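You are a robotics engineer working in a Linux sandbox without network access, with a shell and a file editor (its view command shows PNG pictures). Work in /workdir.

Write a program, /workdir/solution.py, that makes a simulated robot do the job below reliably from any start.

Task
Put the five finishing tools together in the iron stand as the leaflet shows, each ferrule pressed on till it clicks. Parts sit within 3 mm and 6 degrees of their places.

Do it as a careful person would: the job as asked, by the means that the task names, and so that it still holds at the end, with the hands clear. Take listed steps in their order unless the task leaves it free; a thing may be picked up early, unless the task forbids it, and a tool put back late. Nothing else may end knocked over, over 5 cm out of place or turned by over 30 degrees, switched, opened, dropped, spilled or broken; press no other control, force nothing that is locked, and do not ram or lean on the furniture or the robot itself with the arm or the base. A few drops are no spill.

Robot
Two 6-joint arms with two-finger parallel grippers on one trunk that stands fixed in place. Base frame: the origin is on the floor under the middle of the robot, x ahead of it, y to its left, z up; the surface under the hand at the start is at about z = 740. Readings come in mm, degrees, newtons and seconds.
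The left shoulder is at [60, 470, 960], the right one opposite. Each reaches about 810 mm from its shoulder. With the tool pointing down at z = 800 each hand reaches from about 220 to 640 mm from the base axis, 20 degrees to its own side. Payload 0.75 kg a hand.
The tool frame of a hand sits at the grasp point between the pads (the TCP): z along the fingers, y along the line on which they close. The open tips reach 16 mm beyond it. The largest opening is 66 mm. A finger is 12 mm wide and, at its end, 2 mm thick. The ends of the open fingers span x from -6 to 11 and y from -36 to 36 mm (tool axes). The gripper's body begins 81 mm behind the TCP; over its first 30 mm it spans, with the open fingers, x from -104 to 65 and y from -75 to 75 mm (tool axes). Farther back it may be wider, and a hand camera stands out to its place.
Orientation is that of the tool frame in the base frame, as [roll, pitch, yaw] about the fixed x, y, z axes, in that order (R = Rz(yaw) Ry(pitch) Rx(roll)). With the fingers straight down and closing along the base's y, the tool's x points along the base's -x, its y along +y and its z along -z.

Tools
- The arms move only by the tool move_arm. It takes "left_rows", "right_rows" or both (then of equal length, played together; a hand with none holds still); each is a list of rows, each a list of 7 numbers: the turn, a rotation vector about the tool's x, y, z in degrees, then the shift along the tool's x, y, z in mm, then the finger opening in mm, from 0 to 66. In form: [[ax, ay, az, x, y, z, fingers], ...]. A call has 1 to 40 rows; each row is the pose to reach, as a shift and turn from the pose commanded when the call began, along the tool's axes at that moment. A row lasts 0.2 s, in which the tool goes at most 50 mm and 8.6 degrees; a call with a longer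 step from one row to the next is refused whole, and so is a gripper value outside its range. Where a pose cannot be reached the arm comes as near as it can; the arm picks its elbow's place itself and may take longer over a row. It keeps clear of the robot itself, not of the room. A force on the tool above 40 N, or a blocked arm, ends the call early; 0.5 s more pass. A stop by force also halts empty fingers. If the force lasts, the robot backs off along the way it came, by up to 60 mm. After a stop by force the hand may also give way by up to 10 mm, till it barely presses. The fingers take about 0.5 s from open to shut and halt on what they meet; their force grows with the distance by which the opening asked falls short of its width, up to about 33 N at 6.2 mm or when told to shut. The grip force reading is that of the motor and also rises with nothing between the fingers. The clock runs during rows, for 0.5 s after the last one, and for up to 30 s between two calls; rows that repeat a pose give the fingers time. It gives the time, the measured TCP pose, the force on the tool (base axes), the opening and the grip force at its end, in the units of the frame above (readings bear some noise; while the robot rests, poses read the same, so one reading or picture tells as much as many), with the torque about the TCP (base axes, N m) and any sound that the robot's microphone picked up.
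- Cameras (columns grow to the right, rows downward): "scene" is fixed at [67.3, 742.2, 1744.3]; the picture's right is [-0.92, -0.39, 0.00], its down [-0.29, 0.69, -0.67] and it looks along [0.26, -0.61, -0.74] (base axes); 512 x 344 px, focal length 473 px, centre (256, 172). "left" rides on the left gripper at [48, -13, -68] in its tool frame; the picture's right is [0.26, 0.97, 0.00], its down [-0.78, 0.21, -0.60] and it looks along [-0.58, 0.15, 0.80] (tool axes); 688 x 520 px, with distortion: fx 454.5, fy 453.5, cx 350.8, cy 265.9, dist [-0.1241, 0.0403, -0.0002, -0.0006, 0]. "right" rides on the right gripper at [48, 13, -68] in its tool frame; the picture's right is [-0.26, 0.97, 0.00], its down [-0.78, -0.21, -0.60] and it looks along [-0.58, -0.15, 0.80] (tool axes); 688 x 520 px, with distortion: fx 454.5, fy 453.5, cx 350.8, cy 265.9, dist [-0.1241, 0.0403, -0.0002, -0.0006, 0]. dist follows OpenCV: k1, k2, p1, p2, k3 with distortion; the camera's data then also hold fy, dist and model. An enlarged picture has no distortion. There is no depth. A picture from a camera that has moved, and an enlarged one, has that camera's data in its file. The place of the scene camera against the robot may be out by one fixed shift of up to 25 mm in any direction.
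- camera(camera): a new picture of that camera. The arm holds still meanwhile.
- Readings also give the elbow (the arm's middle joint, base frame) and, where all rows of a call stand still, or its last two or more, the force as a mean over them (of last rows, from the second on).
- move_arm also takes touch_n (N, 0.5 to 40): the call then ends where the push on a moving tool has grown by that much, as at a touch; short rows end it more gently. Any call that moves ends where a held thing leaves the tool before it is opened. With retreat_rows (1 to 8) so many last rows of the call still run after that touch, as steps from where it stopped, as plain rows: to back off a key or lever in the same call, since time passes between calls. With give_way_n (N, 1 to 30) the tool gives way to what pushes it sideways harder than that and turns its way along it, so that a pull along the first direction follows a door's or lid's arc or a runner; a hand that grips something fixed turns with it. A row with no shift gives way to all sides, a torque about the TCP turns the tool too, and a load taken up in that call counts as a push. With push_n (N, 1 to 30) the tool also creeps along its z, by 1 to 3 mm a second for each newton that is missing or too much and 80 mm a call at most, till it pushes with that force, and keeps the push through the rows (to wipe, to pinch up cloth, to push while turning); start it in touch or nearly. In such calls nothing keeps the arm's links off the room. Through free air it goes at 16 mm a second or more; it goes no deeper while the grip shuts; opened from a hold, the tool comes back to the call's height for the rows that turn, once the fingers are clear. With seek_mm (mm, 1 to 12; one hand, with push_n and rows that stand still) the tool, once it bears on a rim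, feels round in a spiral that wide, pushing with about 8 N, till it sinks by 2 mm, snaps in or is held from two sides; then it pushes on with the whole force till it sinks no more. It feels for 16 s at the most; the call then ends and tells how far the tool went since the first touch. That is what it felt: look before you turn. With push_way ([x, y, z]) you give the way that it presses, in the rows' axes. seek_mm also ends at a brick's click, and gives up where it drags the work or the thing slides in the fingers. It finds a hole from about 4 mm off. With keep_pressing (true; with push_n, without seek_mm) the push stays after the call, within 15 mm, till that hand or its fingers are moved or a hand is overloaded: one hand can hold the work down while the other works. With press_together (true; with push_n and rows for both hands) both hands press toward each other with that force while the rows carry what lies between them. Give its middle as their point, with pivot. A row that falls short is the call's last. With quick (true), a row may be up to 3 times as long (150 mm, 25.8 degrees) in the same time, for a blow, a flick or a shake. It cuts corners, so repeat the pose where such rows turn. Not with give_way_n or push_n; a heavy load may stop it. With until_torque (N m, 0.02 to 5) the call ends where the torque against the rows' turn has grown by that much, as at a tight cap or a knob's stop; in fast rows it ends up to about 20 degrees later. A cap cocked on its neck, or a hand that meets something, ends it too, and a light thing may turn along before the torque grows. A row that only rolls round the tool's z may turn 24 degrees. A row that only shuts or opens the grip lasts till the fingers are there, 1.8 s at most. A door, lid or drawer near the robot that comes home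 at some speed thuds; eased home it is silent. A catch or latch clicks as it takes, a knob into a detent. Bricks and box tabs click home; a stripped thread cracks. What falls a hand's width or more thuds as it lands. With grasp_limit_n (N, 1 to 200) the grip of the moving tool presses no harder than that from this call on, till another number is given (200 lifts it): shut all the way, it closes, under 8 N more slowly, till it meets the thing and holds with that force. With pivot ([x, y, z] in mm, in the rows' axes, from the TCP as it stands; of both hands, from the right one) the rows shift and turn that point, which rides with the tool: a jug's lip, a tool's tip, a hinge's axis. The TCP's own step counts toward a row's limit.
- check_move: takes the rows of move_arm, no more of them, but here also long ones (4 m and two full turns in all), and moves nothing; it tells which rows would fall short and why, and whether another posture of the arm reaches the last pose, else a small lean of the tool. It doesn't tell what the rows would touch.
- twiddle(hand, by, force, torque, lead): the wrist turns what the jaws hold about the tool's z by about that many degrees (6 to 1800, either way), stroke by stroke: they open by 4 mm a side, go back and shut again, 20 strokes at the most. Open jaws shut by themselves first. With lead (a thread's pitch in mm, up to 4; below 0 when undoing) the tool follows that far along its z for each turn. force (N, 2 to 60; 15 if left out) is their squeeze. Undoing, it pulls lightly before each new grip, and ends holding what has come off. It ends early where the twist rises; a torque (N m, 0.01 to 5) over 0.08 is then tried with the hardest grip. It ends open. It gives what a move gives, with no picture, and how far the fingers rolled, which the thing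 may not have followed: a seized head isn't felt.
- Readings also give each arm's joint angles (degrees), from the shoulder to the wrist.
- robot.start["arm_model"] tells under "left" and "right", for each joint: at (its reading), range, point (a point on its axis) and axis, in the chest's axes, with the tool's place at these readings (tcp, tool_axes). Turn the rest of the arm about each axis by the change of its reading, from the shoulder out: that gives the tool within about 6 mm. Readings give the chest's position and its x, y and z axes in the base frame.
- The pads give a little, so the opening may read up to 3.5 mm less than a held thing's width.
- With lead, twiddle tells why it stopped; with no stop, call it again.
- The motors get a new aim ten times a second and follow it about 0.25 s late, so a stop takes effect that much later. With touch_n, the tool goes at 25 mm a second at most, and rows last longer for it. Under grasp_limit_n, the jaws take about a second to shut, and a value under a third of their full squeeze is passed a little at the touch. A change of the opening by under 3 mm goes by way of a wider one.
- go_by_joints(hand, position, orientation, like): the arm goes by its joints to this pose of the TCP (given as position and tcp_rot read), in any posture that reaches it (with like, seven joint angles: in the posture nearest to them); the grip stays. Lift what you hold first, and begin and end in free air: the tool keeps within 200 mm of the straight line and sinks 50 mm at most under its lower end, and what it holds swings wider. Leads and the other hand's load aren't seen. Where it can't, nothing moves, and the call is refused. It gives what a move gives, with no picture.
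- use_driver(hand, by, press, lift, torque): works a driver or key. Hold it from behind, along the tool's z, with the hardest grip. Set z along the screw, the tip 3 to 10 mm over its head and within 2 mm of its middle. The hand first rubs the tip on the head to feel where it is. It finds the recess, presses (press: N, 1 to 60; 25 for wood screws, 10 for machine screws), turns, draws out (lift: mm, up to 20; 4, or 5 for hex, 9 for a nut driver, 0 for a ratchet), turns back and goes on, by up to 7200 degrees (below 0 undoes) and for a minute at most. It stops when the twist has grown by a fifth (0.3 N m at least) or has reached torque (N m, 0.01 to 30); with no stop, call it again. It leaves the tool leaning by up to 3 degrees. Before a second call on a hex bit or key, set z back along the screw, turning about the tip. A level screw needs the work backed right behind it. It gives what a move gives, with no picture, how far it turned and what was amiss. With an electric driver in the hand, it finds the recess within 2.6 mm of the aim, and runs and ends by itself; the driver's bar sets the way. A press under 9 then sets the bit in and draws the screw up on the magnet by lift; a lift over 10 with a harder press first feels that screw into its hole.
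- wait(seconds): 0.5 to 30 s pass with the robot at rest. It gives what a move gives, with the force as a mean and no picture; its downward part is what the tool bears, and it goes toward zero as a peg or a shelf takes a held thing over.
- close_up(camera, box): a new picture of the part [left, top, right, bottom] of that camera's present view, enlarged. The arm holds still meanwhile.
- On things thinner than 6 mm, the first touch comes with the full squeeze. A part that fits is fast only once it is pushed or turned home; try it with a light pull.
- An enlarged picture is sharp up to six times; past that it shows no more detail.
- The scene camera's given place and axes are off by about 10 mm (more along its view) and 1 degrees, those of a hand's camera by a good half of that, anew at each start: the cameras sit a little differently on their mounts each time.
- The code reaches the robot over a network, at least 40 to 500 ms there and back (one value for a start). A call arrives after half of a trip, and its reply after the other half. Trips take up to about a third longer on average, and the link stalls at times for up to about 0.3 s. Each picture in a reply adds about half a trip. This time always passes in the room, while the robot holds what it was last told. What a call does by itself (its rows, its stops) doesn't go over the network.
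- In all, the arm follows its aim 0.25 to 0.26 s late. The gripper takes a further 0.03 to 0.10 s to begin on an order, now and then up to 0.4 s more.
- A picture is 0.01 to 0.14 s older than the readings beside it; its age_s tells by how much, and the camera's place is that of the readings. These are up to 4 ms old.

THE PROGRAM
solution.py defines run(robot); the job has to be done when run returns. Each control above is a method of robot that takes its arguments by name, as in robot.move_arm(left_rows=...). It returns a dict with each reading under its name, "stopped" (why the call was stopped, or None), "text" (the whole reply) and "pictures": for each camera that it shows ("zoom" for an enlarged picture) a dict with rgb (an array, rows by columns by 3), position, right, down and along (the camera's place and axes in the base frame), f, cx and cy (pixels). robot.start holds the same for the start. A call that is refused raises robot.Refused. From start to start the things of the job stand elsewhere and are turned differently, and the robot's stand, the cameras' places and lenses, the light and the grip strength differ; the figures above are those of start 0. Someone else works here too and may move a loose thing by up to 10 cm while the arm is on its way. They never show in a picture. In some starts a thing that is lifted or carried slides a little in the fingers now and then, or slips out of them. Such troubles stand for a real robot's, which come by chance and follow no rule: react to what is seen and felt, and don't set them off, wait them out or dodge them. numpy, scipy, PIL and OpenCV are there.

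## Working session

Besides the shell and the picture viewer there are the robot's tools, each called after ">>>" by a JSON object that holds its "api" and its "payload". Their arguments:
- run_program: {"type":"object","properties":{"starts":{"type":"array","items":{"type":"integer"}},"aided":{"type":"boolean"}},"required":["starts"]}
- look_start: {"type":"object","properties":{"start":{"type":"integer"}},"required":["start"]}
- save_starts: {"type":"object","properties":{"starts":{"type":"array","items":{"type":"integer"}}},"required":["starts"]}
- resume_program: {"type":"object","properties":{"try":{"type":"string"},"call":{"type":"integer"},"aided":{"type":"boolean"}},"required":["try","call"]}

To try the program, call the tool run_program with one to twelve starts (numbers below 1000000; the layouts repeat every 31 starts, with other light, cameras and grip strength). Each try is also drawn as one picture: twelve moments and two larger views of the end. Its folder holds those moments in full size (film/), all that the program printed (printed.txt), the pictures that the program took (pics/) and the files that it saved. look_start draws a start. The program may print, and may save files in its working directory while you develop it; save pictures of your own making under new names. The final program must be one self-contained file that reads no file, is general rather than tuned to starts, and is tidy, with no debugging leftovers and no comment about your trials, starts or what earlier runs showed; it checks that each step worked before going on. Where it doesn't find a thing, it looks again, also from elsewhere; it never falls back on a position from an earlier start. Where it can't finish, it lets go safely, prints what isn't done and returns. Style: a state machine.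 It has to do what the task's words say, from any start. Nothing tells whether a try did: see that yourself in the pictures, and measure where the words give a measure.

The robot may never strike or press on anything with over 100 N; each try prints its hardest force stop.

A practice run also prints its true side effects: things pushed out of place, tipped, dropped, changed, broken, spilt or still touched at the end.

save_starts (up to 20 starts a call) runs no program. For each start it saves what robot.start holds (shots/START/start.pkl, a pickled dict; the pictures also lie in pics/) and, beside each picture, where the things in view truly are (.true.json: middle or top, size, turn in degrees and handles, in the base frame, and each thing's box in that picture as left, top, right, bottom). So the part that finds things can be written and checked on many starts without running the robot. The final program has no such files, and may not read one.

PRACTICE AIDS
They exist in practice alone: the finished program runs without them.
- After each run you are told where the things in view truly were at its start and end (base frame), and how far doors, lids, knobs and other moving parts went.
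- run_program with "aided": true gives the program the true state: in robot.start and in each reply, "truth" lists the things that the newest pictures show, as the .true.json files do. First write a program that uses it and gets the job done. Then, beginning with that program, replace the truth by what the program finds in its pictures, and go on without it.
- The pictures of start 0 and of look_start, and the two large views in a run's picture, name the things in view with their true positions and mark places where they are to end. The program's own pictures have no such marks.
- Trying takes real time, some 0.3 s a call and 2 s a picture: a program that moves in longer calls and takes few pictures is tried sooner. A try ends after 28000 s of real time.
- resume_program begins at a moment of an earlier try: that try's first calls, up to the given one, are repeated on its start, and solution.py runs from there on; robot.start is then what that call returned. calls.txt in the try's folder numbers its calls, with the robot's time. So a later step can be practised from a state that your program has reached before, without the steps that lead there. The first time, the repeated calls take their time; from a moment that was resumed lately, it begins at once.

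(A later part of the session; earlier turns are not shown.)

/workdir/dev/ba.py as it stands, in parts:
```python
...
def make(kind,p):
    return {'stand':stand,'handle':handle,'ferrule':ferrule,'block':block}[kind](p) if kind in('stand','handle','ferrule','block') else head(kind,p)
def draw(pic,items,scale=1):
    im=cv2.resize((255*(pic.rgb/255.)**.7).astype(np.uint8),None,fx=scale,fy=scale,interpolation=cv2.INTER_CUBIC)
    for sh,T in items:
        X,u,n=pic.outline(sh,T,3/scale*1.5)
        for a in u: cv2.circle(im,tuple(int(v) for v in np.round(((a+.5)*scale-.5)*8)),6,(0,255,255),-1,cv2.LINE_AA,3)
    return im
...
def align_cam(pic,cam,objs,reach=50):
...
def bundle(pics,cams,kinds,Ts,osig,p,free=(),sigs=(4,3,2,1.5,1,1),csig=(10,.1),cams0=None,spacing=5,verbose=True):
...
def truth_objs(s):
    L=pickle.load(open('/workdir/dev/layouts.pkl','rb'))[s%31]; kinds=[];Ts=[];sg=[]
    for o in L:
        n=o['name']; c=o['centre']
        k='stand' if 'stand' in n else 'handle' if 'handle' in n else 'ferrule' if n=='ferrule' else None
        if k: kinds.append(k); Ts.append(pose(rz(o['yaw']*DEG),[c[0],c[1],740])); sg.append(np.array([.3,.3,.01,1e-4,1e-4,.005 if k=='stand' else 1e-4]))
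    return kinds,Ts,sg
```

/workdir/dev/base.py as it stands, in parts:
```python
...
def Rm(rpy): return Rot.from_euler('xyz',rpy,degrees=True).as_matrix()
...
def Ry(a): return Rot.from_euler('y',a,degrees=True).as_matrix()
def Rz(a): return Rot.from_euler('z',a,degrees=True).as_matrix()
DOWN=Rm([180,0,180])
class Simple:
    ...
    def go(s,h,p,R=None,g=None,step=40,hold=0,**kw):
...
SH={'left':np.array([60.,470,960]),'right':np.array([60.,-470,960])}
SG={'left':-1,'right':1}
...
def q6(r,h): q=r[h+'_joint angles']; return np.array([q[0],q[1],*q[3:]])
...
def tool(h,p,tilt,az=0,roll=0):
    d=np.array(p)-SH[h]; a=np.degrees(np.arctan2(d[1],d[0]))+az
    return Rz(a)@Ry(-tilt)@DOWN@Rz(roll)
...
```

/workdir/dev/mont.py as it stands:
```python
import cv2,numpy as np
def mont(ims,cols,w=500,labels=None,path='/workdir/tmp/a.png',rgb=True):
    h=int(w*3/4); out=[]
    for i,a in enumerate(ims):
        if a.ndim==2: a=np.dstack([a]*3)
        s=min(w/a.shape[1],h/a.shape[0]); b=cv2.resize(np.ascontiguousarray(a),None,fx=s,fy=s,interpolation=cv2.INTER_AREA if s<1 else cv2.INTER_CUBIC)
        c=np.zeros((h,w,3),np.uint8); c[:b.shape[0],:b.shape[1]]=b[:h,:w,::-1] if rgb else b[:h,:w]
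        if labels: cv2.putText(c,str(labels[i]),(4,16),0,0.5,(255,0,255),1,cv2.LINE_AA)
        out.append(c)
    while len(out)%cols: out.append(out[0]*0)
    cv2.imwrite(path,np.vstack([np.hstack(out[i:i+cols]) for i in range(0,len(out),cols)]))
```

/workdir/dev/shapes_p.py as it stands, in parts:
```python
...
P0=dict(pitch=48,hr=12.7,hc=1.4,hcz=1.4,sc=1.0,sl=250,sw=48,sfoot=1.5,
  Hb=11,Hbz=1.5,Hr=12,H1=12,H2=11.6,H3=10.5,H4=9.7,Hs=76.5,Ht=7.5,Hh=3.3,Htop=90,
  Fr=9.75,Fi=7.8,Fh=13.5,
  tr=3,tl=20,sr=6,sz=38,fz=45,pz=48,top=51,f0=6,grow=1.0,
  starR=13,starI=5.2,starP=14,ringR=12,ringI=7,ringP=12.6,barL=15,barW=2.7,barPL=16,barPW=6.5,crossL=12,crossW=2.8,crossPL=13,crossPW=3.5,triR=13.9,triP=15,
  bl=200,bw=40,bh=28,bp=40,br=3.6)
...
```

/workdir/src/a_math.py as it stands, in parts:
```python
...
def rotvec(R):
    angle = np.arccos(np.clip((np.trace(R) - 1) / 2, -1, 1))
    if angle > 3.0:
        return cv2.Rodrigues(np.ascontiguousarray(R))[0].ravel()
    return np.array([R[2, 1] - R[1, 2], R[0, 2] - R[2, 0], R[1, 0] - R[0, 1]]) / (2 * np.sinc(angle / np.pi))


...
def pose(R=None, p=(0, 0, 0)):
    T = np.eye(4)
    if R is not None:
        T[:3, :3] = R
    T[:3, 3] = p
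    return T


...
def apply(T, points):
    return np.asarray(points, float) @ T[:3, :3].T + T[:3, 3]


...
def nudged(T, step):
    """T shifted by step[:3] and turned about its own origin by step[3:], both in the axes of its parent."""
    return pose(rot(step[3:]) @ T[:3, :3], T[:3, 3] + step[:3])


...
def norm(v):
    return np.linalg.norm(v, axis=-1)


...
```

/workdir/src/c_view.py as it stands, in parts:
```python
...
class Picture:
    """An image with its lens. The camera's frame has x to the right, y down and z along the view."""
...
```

View /workdir/tmp/a.png

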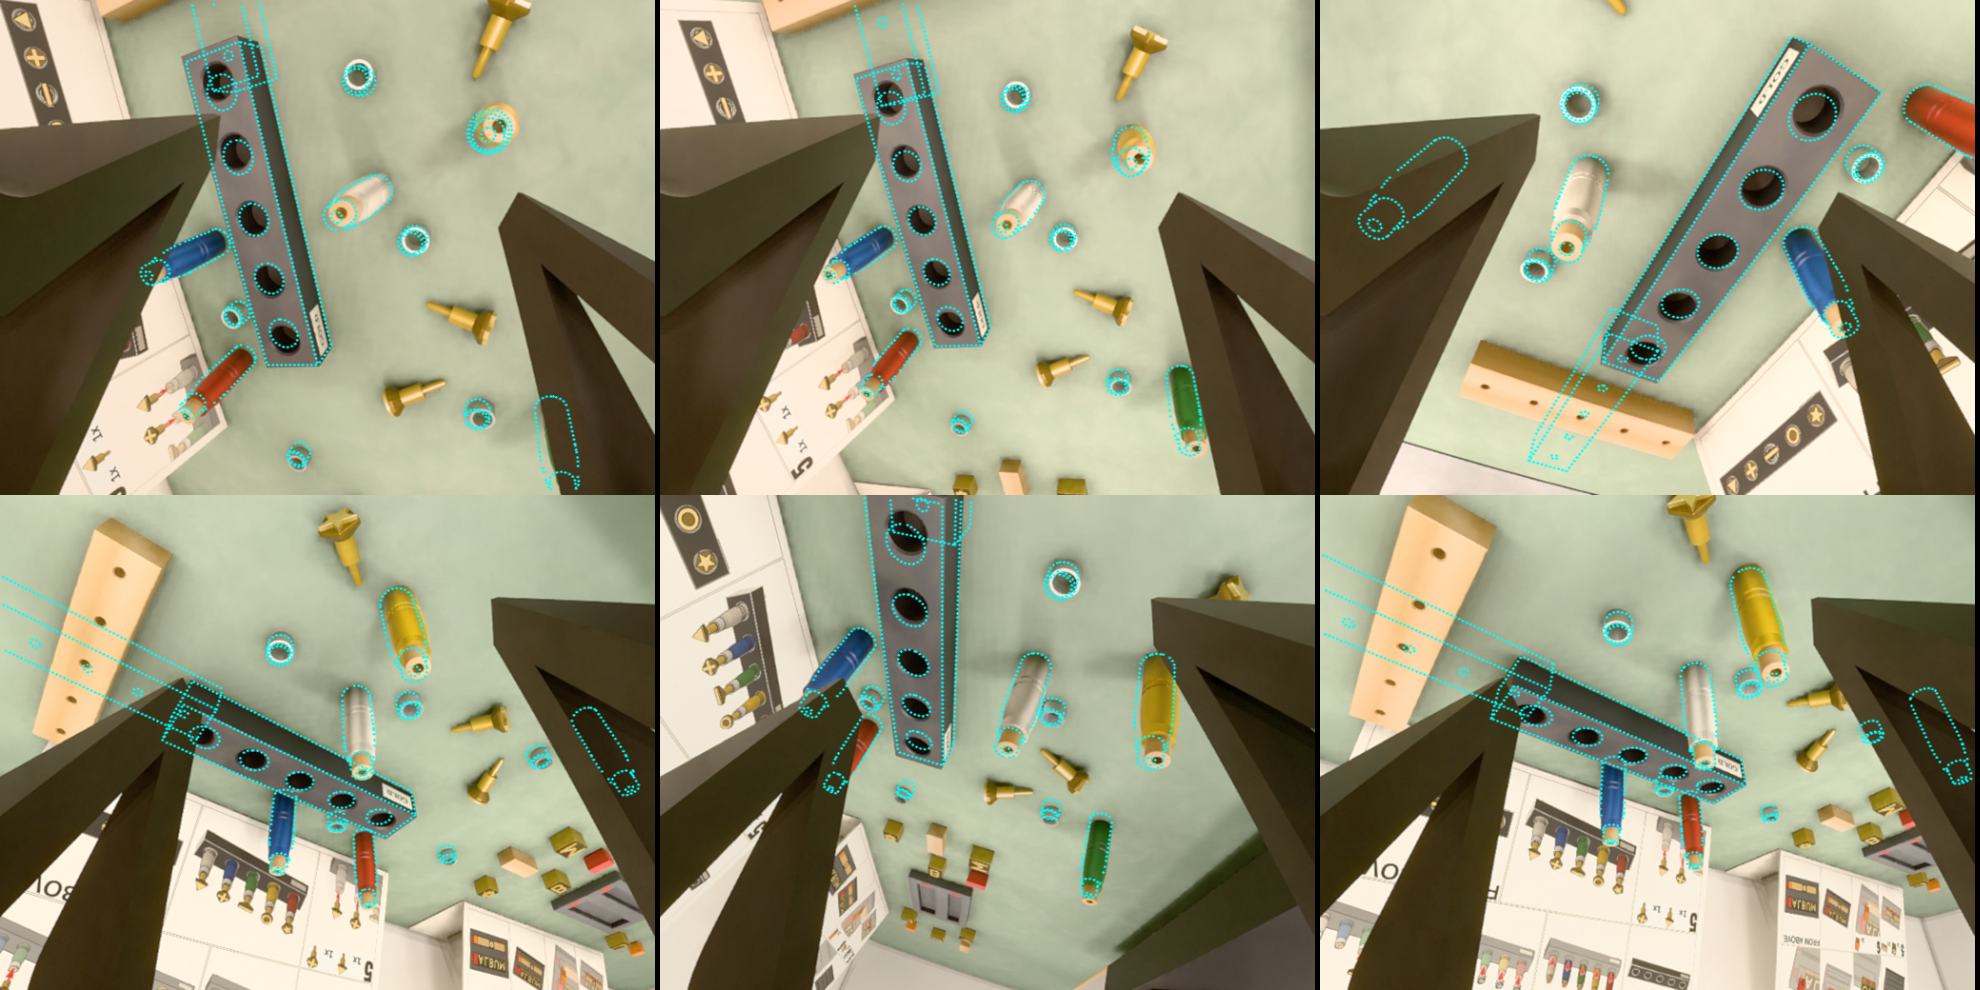

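```bash
cd /workdir; cat > tmp/t.py <<'EOF'
import sys; sys.path.insert(0,'/workdir/dev')
from ba import *
p=dict(P0,pitch=50,bl=180,bw=34,bp=36)
res={}
for s in (0,7,18):
    out,moves=pickle.load(open(f'runs/006_start{s}/out.pkl','rb'))
    kinds,Ts,sg=truth_objs(s)
    kinds.append('block'); Ts.append(pose(None,[500,-170,740])); sg.append(np.array([.3,.3,.01,1e-4,1e-4,.005]))
    sh={k:make(k,p) for k in set(kinds)}
    pics=[Picture(c['pictures'][h]) for t,h,r,c in out]; hs=[a[1] for a in out]
    for h in('left','right'):
        m=np.max([q.rgb.max(2) for q,a in zip(pics,hs) if a==h],0)<80
        m=cv2.dilate(m.astype(np.uint8),np.ones((9,9))).astype(np.float32)
        for q,a in zip(pics,hs):
            if a==h: q.mask=m
    objs=[(sh[k],T) for k,T in zip(kinds,Ts)]
    cams=[]; 
    for q,(t,h,r,c) in zip(pics,out):
        if t=='small' and pt=='small' and ph==h: cams.append(nudged(q.given,gap(pg,cams[-1])))
        else: cams.append(align_cam(q,q.given,objs,60)[0])
        pt,ph,pg=t,h,q.given
    cams,Ts2,p,st,C=bundle(pics,cams,kinds,Ts,sg,p,sigs=(6,5,4,3,2),cams0=[q.given for q in pics])
    cams,Ts2,p,st,C=bundle(pics,cams,kinds,Ts,sg,p,free=[k for k in p if k[0] in'HF' and k!='Hbz' or k in('pitch','hr','hc','sl','sw','sfoot','bl','bw','bp','br','bh')],sigs=(3,2,2,1.5,1,1,.7),cams0=[q.given for q in pics])
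    print(st.T)
    res[s]=(cams,Ts2,p,C)
    if s==0:
        sh={k:make(k,p) for k in set(kinds)}
        mont([draw(pics[i],[(sh[k],inv(cams[i])@T) for k,T in zip(kinds,Ts2)]) for i in (2,12,24,38)],2,900)
pickle.dump(res,open('tmp/ba006.pkl','wb'))
EOF
time OMP_NUM_THREADS=1 python3 tmp/t.py
```

```text
{'pitch': (50.02, 0.03), 'hr': (12.19, 0.01), 'hc': (1.11, 0.02), 'sl': (250.01, 0.14), 'sw': (47.94, 0.03), 'sfoot': (2.7, 0.03), 'Hb': (10.29, 0.08), 'Hr': (11.59, 0.01), 'H1': (11.58, 0.03), 'H2': (11.18, 0.03), 'H3': (9.86, 0.21), 'H4': (9.91, 0.02), 'Hs': (76.29, 0.04), 'Ht': (7.46, 0.01), 'Hh': (3.02, 0.02), 'Htop': (90.17, 0.04), 'Fr': (9.16, 0.02), 'Fi': (7.32, 0.02), 'Fh': (13.56, 0.04), 'bl': (175.33, 0.21), 'bw': (42.43, 0.06), 'bh': (25.92, 0.05), 'bp': (35.96, 0.14), 'br': (3.21, 0.08)}
[[ 0.59  0.57  0.57  0.55  0.61  0.59  0.59  0.51  0.6   0.6   0.49  0.59  0.69  0.72  0.69  0.69  0.7   0.69  0.7   0.7   0.71  0.69  0.68  0.69  0.54  0.66  0.53  0.66  0.65  0.55  0.57  0.6
   0.42  0.59  0.64  0.65  0.65  0.64  0.64  0.64  0.65  0.63]
 [ 0.31  0.32  0.28  0.3   0.28  0.29  0.31  0.32  0.29  0.29  0.35  0.28  0.23  0.21  0.23  0.23  0.22  0.23  0.23  0.22  0.22  0.23  0.23  0.23  0.31  0.27  0.3   0.27  0.26  0.3   0.3   0.26
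   0.39  0.26  0.27  0.28  0.26  0.27  0.27  0.27  0.25  0.27]]
{'pitch': (50.06, 0.03), 'hr': (12.26, 0.01), 'hc': (1.05, 0.03), 'sl': (250.3, 0.14), 'sw': (48.08, 0.03), 'sfoot': (3.09, 0.03), 'Hb': (9.18, 0.67), 'Hr': (11.56, 0.01), 'H1': (11.59, 0.03), 'H2': (11.24, 0.03), 'H3': (9.87, 0.21), 'H4': (9.84, 0.02), 'Hs': (76.68, 0.04), 'Ht': (7.57, 0.01), 'Hh': (3.1, 0.02), 'Htop': (90.4, 0.05), 'Fr': (7.35, 0.02), 'Fi': (7.27, 0.02), 'Fh': (14.11, 0.05), 'bl': (174.31, 0.24), 'bw': (44.09, 0.05), 'bh': (26.99, 0.06), 'bp': (35.55, 0.16), 'br': (3.42, 0.07)}
[[ 0.72  0.7   0.74  0.7   0.75  0.8   0.78  0.62  0.71  0.76  0.64  0.74  0.79  0.78  0.79  0.77  0.78  0.77  0.77  0.76  0.77  0.78  0.78  0.79  0.67  0.67  0.65  0.77  0.77  0.65  0.61  0.7
   0.57  0.73  0.63  0.73  0.4   0.39  0.37  0.41  0.41  0.39]
 [ 0.24  0.25  0.22  0.24  0.23  0.2   0.22  0.3   0.24  0.22  0.27  0.23  0.21  0.21  0.21  0.22  0.22  0.23  0.22  0.23  0.22  0.21  0.21  0.21  0.25  0.28  0.26  0.21  0.23  0.27  0.3   0.23
   0.32  0.23  0.3   0.25  0.38  0.4   0.4   0.37  0.38  0.38]]
{'pitch': (50.05, 0.02), 'hr': (12.2, 0.01), 'hc': (1.25, 0.03), 'sl': (250.19, 0.12), 'sw': (47.98, 0.03), 'sfoot': (2.76, 0.03), 'Hb': (10.0, 0.15), 'Hr': (11.77, 0.01), 'H1': (11.74, 0.02), 'H2': (11.32, 0.02), 'H3': (9.49, 0.4), 'H4': (9.88, 0.02), 'Hs': (76.45, 0.04), 'Ht': (7.55, 0.01), 'Hh': (3.17, 0.01), 'Htop': (90.26, 0.05), 'Fr': (7.36, 0.02), 'Fi': (7.41, 0.02), 'Fh': (13.61, 0.05), 'bl': (173.53, 0.21), 'bw': (44.14, 0.04), 'bh': (27.08, 0.04), 'bp': (35.55, 0.12), 'br': (3.38, 0.06)}
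[[ 0.67  0.68  0.67  0.71  0.72  0.71  0.71  0.68  0.67  0.69  0.66  0.69  0.74  0.74  0.73  0.75  0.73  0.73  0.74  0.72  0.73  0.73  0.72  0.73  0.67  0.65  0.68  0.73  0.73  0.65  0.64  0.73
   0.62  0.71  0.7   0.72  0.29  0.33  0.31  0.33  0.31  0.35]
 [ 0.27  0.27  0.25  0.23  0.25  0.25  0.25  0.27  0.26  0.25  0.27  0.25  0.23  0.23  0.23  0.22  0.23  0.23  0.23  0.24  0.23  0.23  0.24  0.23  0.25  0.28  0.25  0.23  0.24  0.27  0.28  0.23
   0.3   0.24  0.25  0.25  0.43  0.37  0.41  0.37  0.41  0.36]]
real	7m30.817s
user	7m5.910s
sys	0m18.872s
```

```bash
cd /workdir; cat > tmp/t.py <<'EOF'
import sys; sys.path.insert(0,'/workdir/dev')
from ba import *
import base as B
res=pickle.load(open('tmp/ba006.pkl','rb'))
data={}
for s in (0,7,18):
    out,moves=pickle.load(open(f'runs/006_start{s}/out.pkl','rb'))
    cams,Ts,p,C=res[s]
    for i,(t,h,r,c) in enumerate(out):
        pic=Picture(c['pictures'][h]); k=[j for j,m in enumerate(moves) if m[4]['time']==r['time']][0]
        q=B.q6(r,h); dq=q-B.q6(moves[k-1][4],h)
        if i>=36 and s!=0: continue
        data.setdefault((s,h),[]).append(dict(tag=t,q=q,dq=dq,given=pic.given,cam=cams[i],tcp=pose(B.Rm(r[h+'_tcp_rot']),r[h+'_position']),sd=C[6*i:6*i+6]))
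pickle.dump(data,open('tmp/cal006.pkl','wb'))
for key in ((0,'left'),(7,'left'),(0,'right')):
    for d in data[key]:
        E=inv(d['given'])@d['cam']; M=inv(d['tcp'])@d['given']
        E=M@E@inv(M)
        if d['tag']=='small' or key[0]==0: print(key,d['tag'],np.round(d['q']).astype(int),np.sign(np.round(d['dq'])).astype(int),E[:3,3],rotvec(E[:3,:3])/DEG)
EOF
python3 tmp/t.py
```

```text
(0, 'left') big [  56   22   80    3   50  114] [ 1  1 -1  1 -1  1] [-10.8   -6.16   2.45] [-1.51 -1.   -0.09]
(0, 'left') big [  59   30   58    0   70  119] [ 1  1 -1 -1  1  1] [-11.26  -6.24   2.72] [-1.22 -1.38 -0.26]
(0, 'left') big [ 45  37  60  -1  85 -32] [-1  1  1 -1  1 -1] [-2.85 -2.51  1.03] [ 0.12  1.9  -0.42]
(0, 'left') big [  59   48   31    6   78  105] [ 1  1 -1  1 -1  1] [-11.75  -4.02   2.43] [-1.51 -1.05 -0.32]
(0, 'left') big [ 49  30  77   3  64  44] [-1 -1  1 -1 -1 -1] [-8.25 -1.86  0.78] [-1.62  0.96 -0.15]
(0, 'left') big [54 31 76 -1 70 10] [ 1  0 -1 -1  1 -1] [-5.6  -0.47  1.36] [-1.07  1.59 -0.24]
(0, 'left') big [ 54  14  90   0  73   8] [ 0 -1  1  0  1 -1] [-5.27  0.39  1.  ] [-1.    1.61 -0.18]
(0, 'left') big [ 49  -3 126  -4  40  12] [-1 -1  1 -1 -1  1] [-4.87  0.54  1.84] [-0.72  1.48  0.38]
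(0, 'left') big [65 40 47 -1 91 73] [ 1  1 -1  1  1  1] [-10.3   -1.81   1.48] [-1.88 -0.29 -0.59]
(0, 'left') big [60 16 90 -2 68 16] [-1 -1  1 -1 -1 -1] [-5.39  0.26  1.21] [-1.17  1.41 -0.14]
(0, 'left') big [ 61  40  46 -15  65 148] [ 1  1 -1 -1 -1  1] [-10.55  -7.3    4.5 ] [-0.36 -1.84 -0.05]
(0, 'left') big [ 44  26  85   1  68 -27] [-1 -1  1  1  1 -1] [-3.35 -2.11  0.71] [ 0.06  2.   -0.19]
(0, 'left') small [44 26 93 -1 48  3] [ 0  1  1  0 -1  0] [-5.4  -2.12  1.04] [-0.68  1.96 -0.09]
(0, 'left') small [ 44  27  93   0  49   3] [ 1  0  1  0 -1  1] [-5.24 -2.11  1.64] [-0.73  1.83 -0.02]
(0, 'left') small [45 26 94 -1 49  3] [-1  0 -1  0  1 -1] [-5.75 -2.03  0.96] [-0.64  1.99 -0.07]
(0, 'left') small [ 44  26  94   0  49   3] [ 1  0 -1  0  1  1] [-5.78 -2.26  0.89] [-0.62  1.99 -0.09]
(0, 'left') small [45 27 93 -1 49  4] [-1  0  1  0 -1 -1] [-5.43 -2.09  0.99] [-0.67  1.95 -0.07]
(0, 'left') small [45 27 93 -1 49  3] [ 0  0  0  0  1  0] [-5.55 -2.21  1.26] [-0.66  1.95 -0.07]
(0, 'left') small [44 27 93 -1 49  3] [ 1  0  0 -1  0  1] [-5.54 -1.85  1.81] [-0.74  1.76  0.03]
(0, 'left') small [45 27 93 -1 49  3] [-1  0  0  1  0 -1] [-5.73 -2.15  1.27] [-0.68  1.94 -0.07]
(0, 'left') small [45 27 93 -1 49  3] [ 0 -1  1  0 -1  0] [-5.31 -2.07  1.3 ] [-0.71  1.92 -0.07]
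(0, 'left') small [45 26 94 -1 48  3] [ 0  1 -1  0  1  0] [-5.79 -2.04  1.07] [-0.63  2.01 -0.08]
(0, 'left') small [45 26 94 -1 49  3] [ 0  0  0  0  0  1] [-5.61 -2.31  1.1 ] [-0.63  2.03 -0.12]
(0, 'left') small [45 26 94 -1 49  4] [ 0  0  0  0  0 -1] [-5.72 -1.82  1.14] [-0.61  1.98 -0.06]
(7, 'left') small [44 26 92 -1 49  3] [ 0  1  1  0 -1  0] [ 0.78 -6.61 -2.01] [ 2.37  0.87 -6.43]
(7, 'left') small [44 28 92 -1 49  3] [ 1  0  1  0 -1  1] [ 0.78 -6.79 -2.23] [ 2.44  0.86 -6.43]
(7, 'left') small [45 26 94 -1 49  4] [-1  0 -1  0  1 -1] [ 0.89 -6.75 -2.09] [ 2.33  0.92 -6.45]
(7, 'left') small [44 26 94 -1 49  3] [ 1  0 -1  0  1  1] [ 0.81 -6.86 -2.12] [ 2.35  0.88 -6.47]
(7, 'left') small [45 27 93 -1 49  4] [-1  0  1  0 -1 -1] [ 0.76 -6.72 -2.09] [ 2.4   0.91 -6.47]
(7, 'left') small [45 27 94 -1 49  4] [ 0  0  0  0  1  0] [ 0.61 -6.91 -2.26] [ 2.4   0.93 -6.46]
(7, 'left') small [44 27 94 -1 48  3] [ 1  0  0 -1  0  1] [ 0.88 -7.24 -2.01] [ 2.41  0.92 -6.46]
(7, 'left') small [45 27 94 -2 49  4] [-1  0  0  1  0 -1] [ 0.77 -6.88 -1.98] [ 2.36  0.97 -6.45]
(7, 'left') small [45 27 93 -1 49  3] [ 0 -1  1  0 -1  0] [ 0.78 -6.85 -2.15] [ 2.38  0.91 -6.47]
(7, 'left') small [45 26 94 -1 48  3] [ 0  1 -1  0  1  0] [ 0.81 -6.92 -2.07] [ 2.32  0.89 -6.47]
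(7, 'left') small [45 26 94 -1 48  3] [ 0  0  0  0  0  1] [ 1.02 -6.93 -2.05] [ 2.34  0.89 -6.45]
(7, 'left') small [45 26 94 -1 49  4] [ 0  0  0  0  0 -1] [ 1.02 -6.75 -2.09] [ 2.35  0.93 -6.45]
(0, 'right') big [59 14 88 -1 73 14] [ 1  1 -1 -1 -1  1] [-10.31   2.84   2.28] [ 0.87 -1.97 -6.03]
(0, 'right') big [ 44  15  93   1  52 -63] [-1  1  1  1 -1 -1] [-11.61  -3.22   1.06] [ 1.32 -0.09 -6.4 ]
(0, 'right') big [ 57   6 107  -4  52  14] [ 1 -1  1 -1  0  1] [-10.03   3.35   0.99] [ 0.58 -1.9  -6.44]
(0, 'right') big [61 48 40 -8 80 94] [ 1  1 -1 -1  1  1] [-2.    2.1   1.32] [-1.39 -1.73 -5.97]
(0, 'right') big [ 50  42  59   1  79 -21] [-1 -1  1  1 -1 -1] [-10.85  -0.19   1.91] [ 1.44 -1.07 -5.92]
(0, 'right') big [ 41  26  68   2  85 -34] [-1 -1  1  1  1 -1] [-10.34  -0.68   1.18] [ 1.6  -0.75 -5.76]
(0, 'right') big [ 48   9  90   0  82 -14] [ 1 -1  1 -1 -1  1] [-10.63   0.22   0.59] [ 1.4  -1.27 -5.81]
(0, 'right') big [ 41  22  90   3  58 -15] [-1  1  1  1 -1 -1] [-9.53  0.38  0.62] [ 1.19 -1.36 -6.28]
(0, 'right') big [ 41  50  38   0  91 -71] [ 0  1 -1 -1  1 -1] [-7.29 -4.33  2.72] [ 1.18 -0.6  -5.7 ]
(0, 'right') big [46 35 69  0 73 -1] [ 1 -1  1  0 -1  1] [-9.66  1.18  1.3 ] [ 1.08 -1.65 -6.04]
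(0, 'right') big [ 47  11 107  12  42 -30] [ 1 -1  1  1 -1 -1] [-10.36  -0.1    1.55] [ 1.21 -1.04 -6.56]
(0, 'right') big [ 53  49  35   0  97 -17] [ 1  1 -1 -1  1  1] [-11.08  -0.09   1.96] [ 1.34 -1.19 -5.61]
(0, 'right') small [48 33 80 -1 54  3] [ 0  1  1  0 -1  0] [-9.45  1.88  1.08] [ 0.77 -1.71 -6.39]
(0, 'right') small [ 48  34  80   0  54   3] [ 1  0  1  0 -1  1] [-9.22  1.73  1.08] [ 0.86 -1.74 -6.39]
(0, 'right') small [48 33 81 -1 54  3] [-1  0 -1  0  1 -1] [-9.49  1.49  0.81] [ 0.82 -1.74 -6.39]
(0, 'right') small [49 34 81 -1 54  3] [-1 -1  1  0 -1 -1] [-9.53  2.05  1.03] [ 0.86 -1.76 -6.38]
(0, 'right') small [ 48  33  82   0  54   3] [ 1  0 -1  0  1  1] [-9.18  1.87  0.98] [ 0.83 -1.72 -6.4 ]
(0, 'right') small [ 48  34  82   0  54   3] [ 0  0  0  0  1  0] [-9.36  1.81  1.26] [ 0.88 -1.72 -6.38]
```

```bash
cd /workdir; cat > tmp/t.py <<'EOF'
import sys; sys.path.insert(0,'/workdir/dev')
from ba import *
import base as B
data=pickle.load(open('tmp/cal006.pkl','rb'))
def frames(h,q):
    s=B.SG[h]; q=q*DEG; F=[]
    T=pose(rz(s*q[0]),B.SH[h]); F.append((T,2,s))
    T=T@pose(ry(q[1])); F.append((T,1,1))
    T=T@pose(ry(q[2]),[59.55,0,300]); F.append((T,1,1))
    T=T@pose(rz(s*q[3]),[0,0,200]); F.append((T,2,s))
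    T=T@pose(ry(q[4]),[0,0,100]); F.append((T,1,1))
    T=T@pose(rz(s*q[5]),[0,0,70]); F.append((T,2,s))
    return F,T@pose(None,[0,0,129.73])
def cols(h,d):
    F,T=frames(h,d['q']); c=d['given'][:3,3]; out={}
    tw=lambda a,p: np.r_[np.cross(a,c-p),a]*DEG
    com=[(0,0,None),(1,.79,[20,0,200]),(2,.32,[0,0,130]),(3,.41,[0,0,50]),(4,.11,[0,0,45]),(5,.55,[-12,0,25])]
    for j,(A,k,s) in enumerate(F):
        a=A[:3,k]*s; out['off%d'%j]=(tw(a,A[:3,3]),3)
        tau=sum(a@np.cross(apply(F[i][0],cm)-A[:3,3],[0,0,-9.81e-3*m]) for i,m,cm in com if i>=j and m)
        if j: out['sag%d'%j]=(tw(a,A[:3,3])*tau,.3 if j<3 else 2); out['gbl%d'%j]=(tw(a,A[:3,3])*np.tanh(tau/.03),.5)
        out['dir%d'%j]=(tw(a,A[:3,3])*np.tanh(d['dq'][j]),.3)
        out['sin%d'%j]=(tw(a,A[:3,3])*np.sin(d['q'][j]*DEG),1); out['cos%d'%j]=(tw(a,A[:3,3])*np.cos(d['q'][j]*DEG),1)
        for k2 in range(3):
            if k2!=k: out['mis%d%d'%(j,k2)]=(tw(A[:3,k2],A[:3,3]),.5)
            out['len%d%d'%(j,k2)]=(np.r_[A[:3,k2],0,0,0],2)
    for k in range(3):
        out['mnt%d'%k]=(np.r_[T[:3,k],0,0,0],5); out['mnr%d'%k]=(tw(T[:3,k],c),1)
        out['bat%d'%k]=(np.r_[np.eye(3)[k],0,0,0],3); out['bar%d'%k]=(tw(np.eye(3)[k],B.SH[h]),.5)
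    return out
W=np.array([1,1,1,4/DEG,4/DEG,4/DEG])/.4
for groups in (['off','mnt','mnr'],['off','mnt','mnr','sag'],['off','mnt','mnr','sag','dir'],['off','mnt','mnr','sag','gbl'],['off','mnt','mnr','sag','bat','bar'],['off','mnt','mnr','sag','mis','len'],['off','mnt','mnr','sin','cos'],['off','mnt','mnr','sag','gbl','dir','bat','bar','mis','len','sin','cos']):
    print(groups)
    for (s,h),D in data.items():
        D=[d for d in D if d['tag']=='big']+[d for d in D if d['tag']=='small'][:1]
        Cs=[cols(h,d) for d in D]; names=[k for k in Cs[0] if k[:3] in groups]
        J=np.array([np.array([c[k][0]*W for k in names]).T for c in Cs]); y=np.array([gap(d['given'],d['cam'])*W for d in D]); pr=np.diag([1/Cs[0][k][1]**2 for k in names])
        w=np.ones(len(D))
        for it in range(5):
            x=np.linalg.solve(np.einsum('n,nij,nik->jk',w,J,J)+pr,np.einsum('n,nij,ni->j',w,J,y)); r=y-J@x; w=1/(1+(r**2).mean(1)/4)
        loo=[]
        for i in range(len(D)):
            w2=w.copy(); w2[i]=0; x2=np.linalg.solve(np.einsum('n,nij,nik->jk',w2,J,J)+pr,np.einsum('n,nij,ni->j',w2,J,y)); loo.append((y[i]-J[i]@x2)/W)
        loo=np.array(loo)
        print('  ',s,h,'loo med mm %.2f deg %.2f'%(np.median(norm(loo[:,:3])),np.median(norm(loo[:,3:]))/DEG), x if len(groups)<=4 or groups[-1] in('dir','gbl') else '')
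EOF
python3 tmp/t.py
```

```text
['off', 'mnt', 'mnr']
   0 left loo med mm 1.34 deg 0.17 [-0.29  1.07 -1.46 -0.7   2.03  0.44 -5.66 -0.12 -5.6   0.13 -0.86  0.25]
   0 right loo med mm 1.39 deg 0.10 [ 0.72  0.21 -0.05 -1.24 -1.17 -4.35 -5.43 -0.   -1.44 -0.63  0.31 -0.61]
   7 left loo med mm 1.00 deg 0.16 [ -1.55  -0.06  -0.     3.29   1.46   2.68  -2.82   0.29 -11.44  -0.61  -0.69   0.08]
   7 right loo med mm 1.09 deg 0.15 [ 0.8  -0.25  0.86 -1.48 -1.61  2.88  2.57 -0.23  4.66  0.14 -8.22  0.29]
   18 left loo med mm 0.72 deg 0.12 [ 0.78  0.78 -0.5  -2.67  0.76 -2.46  1.89  0.49  0.54  0.34  1.87  0.12]
   18 right loo med mm 0.53 deg 0.07 [-0.15 -0.08 -0.02  0.59  0.33  0.06 -6.4  -0.1  -2.56  0.15  4.08 -0.03]
['off', 'mnt', 'mnr', 'sag']
   0 left loo med mm 1.35 deg 0.21 [-0.29  1.17 -0.01 -1.69  0.07 -0.69 -1.1   1.91  0.64  0.43  0.93 -5.52 -0.13 -5.6   0.18 -0.96  0.24]
   0 right loo med mm 1.29 deg 0.11 [ 0.74 -0.03  0.03 -0.58  0.18 -1.26 -0.4  -1.19 -0.39 -4.33 -0.35 -5.5  -0.02 -1.63 -0.56  0.44 -0.61]
   7 left loo med mm 1.06 deg 0.12 [ -1.57   0.07  -0.01  -1.06   0.33   3.32  -0.85   1.43  -0.69   2.67  -1.91  -2.64   0.25 -11.5   -0.58  -1.25   0.06]
   7 right loo med mm 1.15 deg 0.16 [ 0.81 -0.65  0.04  0.85  0.03 -1.48  0.12 -1.54 -0.62  2.89 -0.46  2.33 -0.24  4.5   0.18 -7.7   0.29]
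   18 left loo med mm 0.69 deg 0.10 [ 0.76  1.3  -0.05 -1.04  0.17 -2.61 -0.86  0.69 -0.79 -2.45 -2.18  2.11  0.45  0.57  0.31  0.5   0.14]
   18 right loo med mm 0.50 deg 0.09 [-0.15 -0.32  0.02 -0.05  0.01  0.59  0.47  0.37  0.16  0.04 -0.42 -6.55 -0.11 -2.57  0.14  4.6  -0.02]
['off', 'mnt', 'mnr', 'sag', 'dir']
   0 left loo med mm 1.75 deg 0.16 [-0.29 -0.02  1.25 -0.02  0.02 -1.73  0.08  0.02 -0.67 -1.4  -0.02  1.89  0.72  0.02  0.43  0.22  0.03 -5.45 -0.15 -5.45  0.18 -1.05  0.23]
   0 right loo med mm 1.56 deg 0.16 [ 0.75  0.01  0.    0.02  0.   -0.35  0.13 -0.04 -1.29 -1.13 -0.08 -1.21 -0.38 -0.01 -4.3  -0.29 -0.02 -5.53 -0.04 -1.63 -0.56  0.49 -0.61]
   7 left loo med mm 1.05 deg 0.15 [ -1.58   0.04   0.11  -0.03   0.01  -0.27   0.11  -0.09   3.3   -0.81  -0.02   1.5   -1.17  -0.03   2.64  -0.57  -0.03  -2.71   0.28 -11.77  -0.56  -0.97   0.05]
   7 right loo med mm 1.26 deg 0.14 [ 0.81  0.01 -0.63  0.04 -0.    0.99  0.   -0.03 -1.49 -0.39 -0.02 -1.62 -0.35  0.03  2.89 -0.4   0.01  2.34 -0.25  4.5   0.21 -7.79  0.29]
   18 left loo med mm 0.72 deg 0.09 [ 0.76 -0.    1.36 -0.06  0.01 -0.88  0.12 -0.01 -2.61 -0.79 -0.    0.71 -0.92 -0.   -2.46 -1.52 -0.03  2.12  0.45  0.54  0.32  0.54  0.13]
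   18 right loo med mm 0.57 deg 0.10 [-0.15  0.02 -0.36  0.03 -0.01  0.05 -0.01 -0.01  0.6   0.47  0.02  0.35  0.2   0.    0.04 -0.32  0.02 -6.69 -0.11 -2.59  0.15  4.64 -0.01]
['off', 'mnt', 'mnr', 'sag', 'gbl']
   0 left loo med mm 1.30 deg 0.23 [-0.29  1.11 -0.01  0.03 -1.84  0.13 -0.05 -0.68 -0.23 -0.13  1.78  0.83  0.11  0.42 -0.06  0.14 -5.41 -0.13 -5.59  0.23 -0.87  0.25]
   0 right loo med mm 1.30 deg 0.11 [ 0.75 -0.03  0.03 -0.   -0.55  0.18 -0.02 -1.27 -0.42  0.01 -1.17 -0.39 -0.01 -4.33 -0.05 -0.11 -5.52 -0.03 -1.62 -0.57  0.48 -0.61]
   7 left loo med mm 1.05 deg 0.11 [ -1.57   0.04  -0.01   0.    -1.15   0.36  -0.03   3.32   0.05  -0.1    1.39  -0.5    0.03   2.7   -0.12  -0.2   -2.57   0.27 -11.53  -0.56  -1.08   0.06]
   7 right loo med mm 1.15 deg 0.16 [ 0.81 -0.64  0.04 -0.02  0.86  0.02  0.02 -1.47 -0.3   0.05 -1.45 -0.58 -0.09  2.89 -0.06 -0.11  2.3  -0.24  4.48  0.16 -7.64  0.29]
   18 left loo med mm 0.68 deg 0.10 [ 0.76  1.25 -0.05  0.03 -1.04  0.18 -0.03 -2.61 -0.34 -0.04  0.68 -0.71  0.02 -2.41 -0.07 -0.22  2.14  0.46  0.55  0.32  0.63  0.14]
   18 right loo med mm 0.50 deg 0.09 [-0.15 -0.31  0.02 -0.01 -0.04  0.01 -0.    0.59  0.62 -0.01  0.43  0.2  -0.07  0.04 -0.04 -0.08 -6.54 -0.11 -2.57  0.14  4.64 -0.02]
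['off', 'mnt', 'mnr', 'sag', 'bat', 'bar']
   0 left loo med mm 0.73 deg 0.13 
   0 right loo med mm 0.59 deg 0.08 
   7 left loo med mm 0.49 deg 0.07 
   7 right loo med mm 0.57 deg 0.10 
   18 left loo med mm 0.36 deg 0.07 
   18 right loo med mm 0.39 deg 0.07 
['off', 'mnt', 'mnr', 'sag', 'mis', 'len']
   0 left loo med mm 0.85 deg 0.13 
   0 right loo med mm 1.16 deg 0.09 
   7 left loo med mm 0.83 deg 0.10 
   7 right loo med mm 0.85 deg 0.13 
   18 left loo med mm 0.62 deg 0.06 
   18 right loo med mm 0.46 deg 0.07 
['off', 'mnt', 'mnr', 'sin', 'cos']
   0 left loo med mm 1.47 deg 0.20 
   0 right loo med mm 1.42 deg 0.11 
   7 left loo med mm 0.98 deg 0.12 
   7 right loo med mm 1.10 deg 0.15 
   18 left loo med mm 0.68 deg 0.08 
   18 right loo med mm 0.62 deg 0.10 
['off', 'mnt', 'mnr', 'sag', 'gbl', 'dir', 'bat', 'bar', 'mis', 'len', 'sin', 'cos']
   0 left loo med mm 0.77 deg 0.20 
   0 right loo med mm 0.80 deg 0.11 
   7 left loo med mm 0.62 deg 0.08 
   7 right loo med mm 0.71 deg 0.13 
   18 left loo med mm 0.42 deg 0.06 
   18 right loo med mm 0.40 deg 0.09 
```

```bash
cd /workdir; python3 - <<'EOF'
src=open('tmp/t.py').read().split("for groups in")[0]
exec(src)
def fit(groups,show=False,extra=()):
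    tot=[]
    for (s,h),D in data.items():
        D=[d for d in D if d['tag']=='big']+[d for d in D if d['tag']=='small'][:1]
        Cs=[cols(h,d) for d in D]; names=sorted([k for k in Cs[0] if k[:3] in groups or k in extra])
        J=np.array([np.array([c[k][0]*W for k in names]).T for c in Cs]); y=np.array([gap(d['given'],d['cam'])*W for d in D]); pr=np.diag([1/Cs[0][k][1]**2 for k in names])
        w=np.ones(len(D))
        for it in range(5):
            Hh=np.einsum('n,nij,nik->jk',w,J,J)+pr
            x=np.linalg.solve(Hh,np.einsum('n,nij,ni->j',w,J,y)); r=y-J@x; w=1/(1+(r**2).mean(1)/4)
        tot.append(4*6*np.log(1+(r**2).mean(1)/4).sum()+x@pr@x+np.linalg.slogdet(Hh)[1]-np.linalg.slogdet(pr)[1])
        if show: print(s,h,' '.join(f'{n}={v:.2f}' for n,v in zip(names,x)), 'rms',np.sqrt(np.median(r**2,0))*.4)
    return np.array(tot)
base=['off','mnt','mnr']
print(fit(base+['bat','bar'],True))
b=fit(base).sum()
allk=list(cols('left',data[0,'left'][0]))
ex=[]
for it in range(6):
    sc=sorted((fit(base,extra=ex+[k]).sum(),k) for k in allk if k[:3] not in base and k not in ex)
    print([(round(a),k) for a,k in sc[:4]],round(b)); ex.append(sc[0][1]); b=sc[0][0]
fit(base,True,ex)
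EOF
```

```text
0 left bar0=0.00 bar1=-0.11 bar2=-0.01 bat0=8.10 bat1=1.15 bat2=0.90 mnr0=0.02 mnr1=0.03 mnr2=0.13 mnt0=-5.82 mnt1=-5.98 mnt2=-0.50 off0=0.49 off1=0.34 off2=-0.02 off3=-0.77 off4=1.49 off5=1.12 rms [ 0.14  0.34  0.23  0.22  0.15  0.15]
0 right bar0=-0.06 bar1=-0.42 bar2=0.00 bat0=-5.28 bat1=2.77 bat2=0.79 mnr0=-0.20 mnr1=-0.52 mnr2=-0.55 mnt0=-5.77 mnt1=-2.88 mnt2=1.18 off0=0.11 off1=0.51 off2=-0.19 off3=-0.98 off4=-1.24 off5=-5.05 rms [ 0.09  0.13  0.17  0.11  0.11  0.08]
7 left bar0=-0.04 bar1=-0.79 bar2=0.03 bat0=3.92 bat1=2.34 bat2=0.79 mnr0=0.37 mnr1=-0.58 mnr2=0.13 mnt0=-3.02 mnt1=-12.21 mnt2=-0.19 off0=-1.23 off1=0.26 off2=0.34 off3=3.81 off4=1.29 off5=2.94 rms [ 0.1   0.12  0.18  0.09  0.07  0.04]
7 right bar0=-0.37 bar1=-0.28 bar2=0.01 bat0=-3.24 bat1=0.45 bat2=0.72 mnr0=-0.39 mnr1=0.17 mnr2=0.20 mnt0=2.09 mnt1=3.76 mnt2=-8.02 off0=0.41 off1=-0.14 off2=0.63 off3=-1.10 off4=-1.65 off5=2.55 rms [ 0.23  0.24  0.18  0.24  0.15  0.12]
18 left bar0=0.09 bar1=-0.49 bar2=-0.02 bat0=1.58 bat1=-0.81 bat2=-0.87 mnr0=0.53 mnr1=0.39 mnr2=0.22 mnt0=1.79 mnt1=0.60 mnt2=2.05 off0=0.71 off1=0.61 off2=-0.07 off3=-2.23 off4=0.73 off5=-2.48 rms [ 0.2   0.13  0.11  0.09  0.09  0.04]
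18 right bar0=-0.26 bar1=0.01 bar2=-0.01 bat0=-1.19 bat1=-0.77 bat2=-0.58 mnr0=-0.16 mnr1=0.17 mnr2=-0.00 mnt0=-6.75 mnt1=-2.73 mnt2=3.51 off0=-0.23 off1=-0.10 off2=-0.32 off3=0.74 off4=0.40 off5=-0.08 rms [ 0.16  0.18  0.18  0.12  0.13  0.04]
[ 178.06  183.76  137.16  140.73  120.43  118.31]
[(998, 'bat0'), (1029, 'bar1'), (1049, 'bar0'), (1075, 'mis00')] 1150
[(877, 'bar1'), (908, 'bar0'), (940, 'mis00'), (970, 'bat1')] 998
[(865, 'bat1'), (872, 'len01'), (872, 'len11'), (872, 'len21')] 877
[(865, 'len51'), (865, 'mis42'), (865, 'mis22'), (865, 'bar2')] 865
[(865, 'mis42'), (865, 'mis22'), (865, 'bar2'), (865, 'mis01')] 865
[(865, 'mis22'), (865, 'bar2'), (865, 'gbl1'), (865, 'mis01')] 865
0 left bar1=-0.11 bat0=8.28 bat1=1.09 len51=-0.84 mis22=0.02 mis42=-0.03 mnr0=0.02 mnr1=0.03 mnr2=0.11 mnt0=-5.70 mnt1=-5.24 mnt2=-1.05 off0=0.50 off1=0.33 off2=-0.06 off3=-0.75 off4=1.55 off5=1.06 rms [ 0.13  0.36  0.21  0.22  0.16  0.14]
0 right bar1=-0.46 bat0=-5.34 bat1=2.86 len51=-0.40 mis22=-0.03 mis42=-0.14 mnr0=-0.20 mnr1=-0.50 mnr2=-0.55 mnt0=-5.77 mnt1=-2.47 mnt2=0.73 off0=0.10 off1=0.57 off2=-0.24 off3=-0.95 off4=-1.18 off5=-4.92 rms [ 0.09  0.1   0.13  0.09  0.09  0.06]
7 left bar1=-0.77 bat0=4.10 bat1=2.32 len51=-1.70 mis22=-0.10 mis42=-0.08 mnr0=0.37 mnr1=-0.58 mnr2=0.09 mnt0=-2.90 mnt1=-10.61 mnt2=-0.70 off0=-1.26 off1=0.22 off2=0.30 off3=3.71 off4=1.35 off5=2.82 rms [ 0.1   0.16  0.19  0.09  0.07  0.04]
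7 right bar1=-0.54 bat0=-3.43 bat1=0.57 len51=0.52 mis22=-0.03 mis42=0.07 mnr0=-0.38 mnr1=0.23 mnr2=0.21 mnt0=2.04 mnt1=3.23 mnt2=-8.38 off0=0.41 off1=0.28 off2=0.60 off3=-1.10 off4=-1.64 off5=2.46 rms [ 0.22  0.21  0.18  0.21  0.15  0.1 ]
18 left bar1=-0.53 bat0=1.34 bat1=-0.81 len51=0.09 mis22=0.06 mis42=0.07 mnr0=0.52 mnr1=0.39 mnr2=0.21 mnt0=1.64 mnt1=0.59 mnt2=2.63 off0=0.72 off1=0.71 off2=-0.02 off3=-2.18 off4=0.66 off5=-2.43 rms [ 0.21  0.12  0.11  0.1   0.09  0.04]
18 right bar1=-0.18 bat0=-1.30 bat1=-0.79 len51=-0.38 mis22=0.02 mis42=-0.00 mnr0=-0.15 mnr1=0.21 mnr2=-0.01 mnt0=-6.80 mnt1=-2.38 mnt2=3.87 off0=-0.23 off1=0.22 off2=-0.27 off3=0.70 off4=0.32 off5=-0.06 rms [ 0.19  0.17  0.21  0.13  0.1   0.07]
```

```bash
cd /workdir
cat > solution.py <<'EOF'
import sys; sys.path.insert(0,'/workdir/dev')
from base import *
def run(robot):
    S=Simple(robot); out=[]
    def snap(tag,h,r,box=None):
        c=robot.camera(camera=h) if box is None else robot.close_up(camera=h,box=box)
        out.append((tag,h,r,c)); return c
    for h,o in (('left','right'),('right','left')):
        home=[250,400*(1 if o=='left' else -1),1050]
        S.go(o,home,tool(o,home,0))
        p=[520,30*-SG[h]+30,930]; R=tool(h,p,40,az=-25*SG[h])
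        S.go(h,[p[0]-100,p[1]-100*SG[h],1000],R)
        for g in (66,44,24,10,0):
            r=S.go(h,p,R,g=g,hold=4); snap('f%d'%g,h,r)
            if g in(24,0): snap('z%d'%g,h,r,[220,80,480,275])
        S.go(h,[p[0]-100,p[1]-100*SG[h],1000],R,g=66)
    S.go('right',[330,-250,1000],tool('right',[330,-250,0],0))
    r=S.go('left',[350,130,1030],Rz(-90)@Ry(-50)@DOWN,hold=2)
    for roll in (-90,-45,0,45,90,135):
        r=S.go('right',[380,-170,950],DOWN@Rz(roll),hold=2)
        snap('G%d'%roll,'left',r,[150,110,550,410])
    pickle.dump(out,open('out.pkl','wb'))
EOF
```

```text
(no output)
```

>>> {"api": "run_program", "payload": {"starts": [0], "aided": true}}

```text
start 0: the program ran to its end; ended at 51 s after 44 calls; force stops 0; side effects: none; picture: runs/007_start0/film.png
truly, at the start (base frame, mm): iron tool stand middle [510.0, 30.0, 757.0], turned -90.0 degrees; red handle middle [580.0, 164.0, 785.0], turned -111.0 degrees; star head middle [327.0, -52.0, 749.0], turned -35.0 degrees; yellow handle middle [334.0, -1.0, 785.0], turned -89.0 degrees; ring head middle [419.0, 197.0, 748.0], turned 107.0 degrees; green handle middle [312.0, 218.0, 785.0], turned -180.0 degrees; bar head middle [287.0, -138.0, 746.0], turned 52.0 degrees; blue handle middle [572.0, 49.0, 785.0], turned 55.0 degrees; cross head middle [377.0, 131.0, 748.0], turned -113.0 degrees; white handle middle [420.0, 28.0, 785.0], turned 95.0 degrees; triangle head middle [342.0, -215.0, 750.0], turned 169.0 degrees; ferrule middle [398.0, 68.0, 747.0], turned 90.0 degrees; ferrule middle [570.0, 117.0, 747.0], turned -118.0 degrees; ferrule middle [547.0, 274.0, 747.0], turned 27.0 degrees; ferrule middle [369.0, 219.0, 747.0], turned -4.0 degrees; ferrule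 middle [415.0, -51.0, 747.0], turned -62.0 degrees
truly, at the end (base frame, mm): iron tool stand middle [510.0, 30.0, 757.0], turned -90.0 degrees; red handle middle [580.0, 164.0, 785.0], turned -111.0 degrees; star head middle [327.0, -52.0, 749.0], turned -35.0 degrees; yellow handle middle [334.0, -1.0, 785.0], turned -89.0 degrees; ring head middle [419.0, 197.0, 748.0], turned 107.0 degrees; green handle middle [312.0, 218.0, 785.0], turned -180.0 degrees; bar head middle [287.0, -138.0, 746.0], turned 52.0 degrees; blue handle middle [572.0, 49.0, 785.0], turned 55.0 degrees; cross head middle [377.0, 131.0, 748.0], turned -113.0 degrees; triangle head middle [342.0, -215.0, 750.0], turned 169.0 degrees; ferrule middle [570.0, 117.0, 747.0], turned -118.0 degrees; ferrule middle [547.0, 274.0, 747.0], turned 27.0 degrees; ferrule middle [369.0, 219.0, 747.0], turned -4.0 degrees; head block middle [500.0, -170.0, 754.0], turned -90.0 degrees; banded wax cake middle [445.0, -460.0, 748.0], turned -94.0 degrees; tool leaflet middle [682.0, 30.0, 887.0], turned -90.0 degrees
```

```bash
cd /workdir; cat > tmp/t.py <<'EOF'
import sys; sys.path.insert(0,'/workdir/dev')
from base import *; from mont import mont
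o=pickle.load(open('runs/007_start0/out.pkl','rb'))
z=[(i,t,h,r[h+'_grip_width'],(255*(list(c['pictures'].values())[0]['rgb']/255.)**.5).astype(np.uint8)) for i,(t,h,r,c) in enumerate(o)]
z=[z[i] for i in (0,2,3,5,6,9)]
mont([a[4] for a in z],3,688,[a[:4] for a in z])
EOF
python3 tmp/t.py
```

```text
(no output)
```

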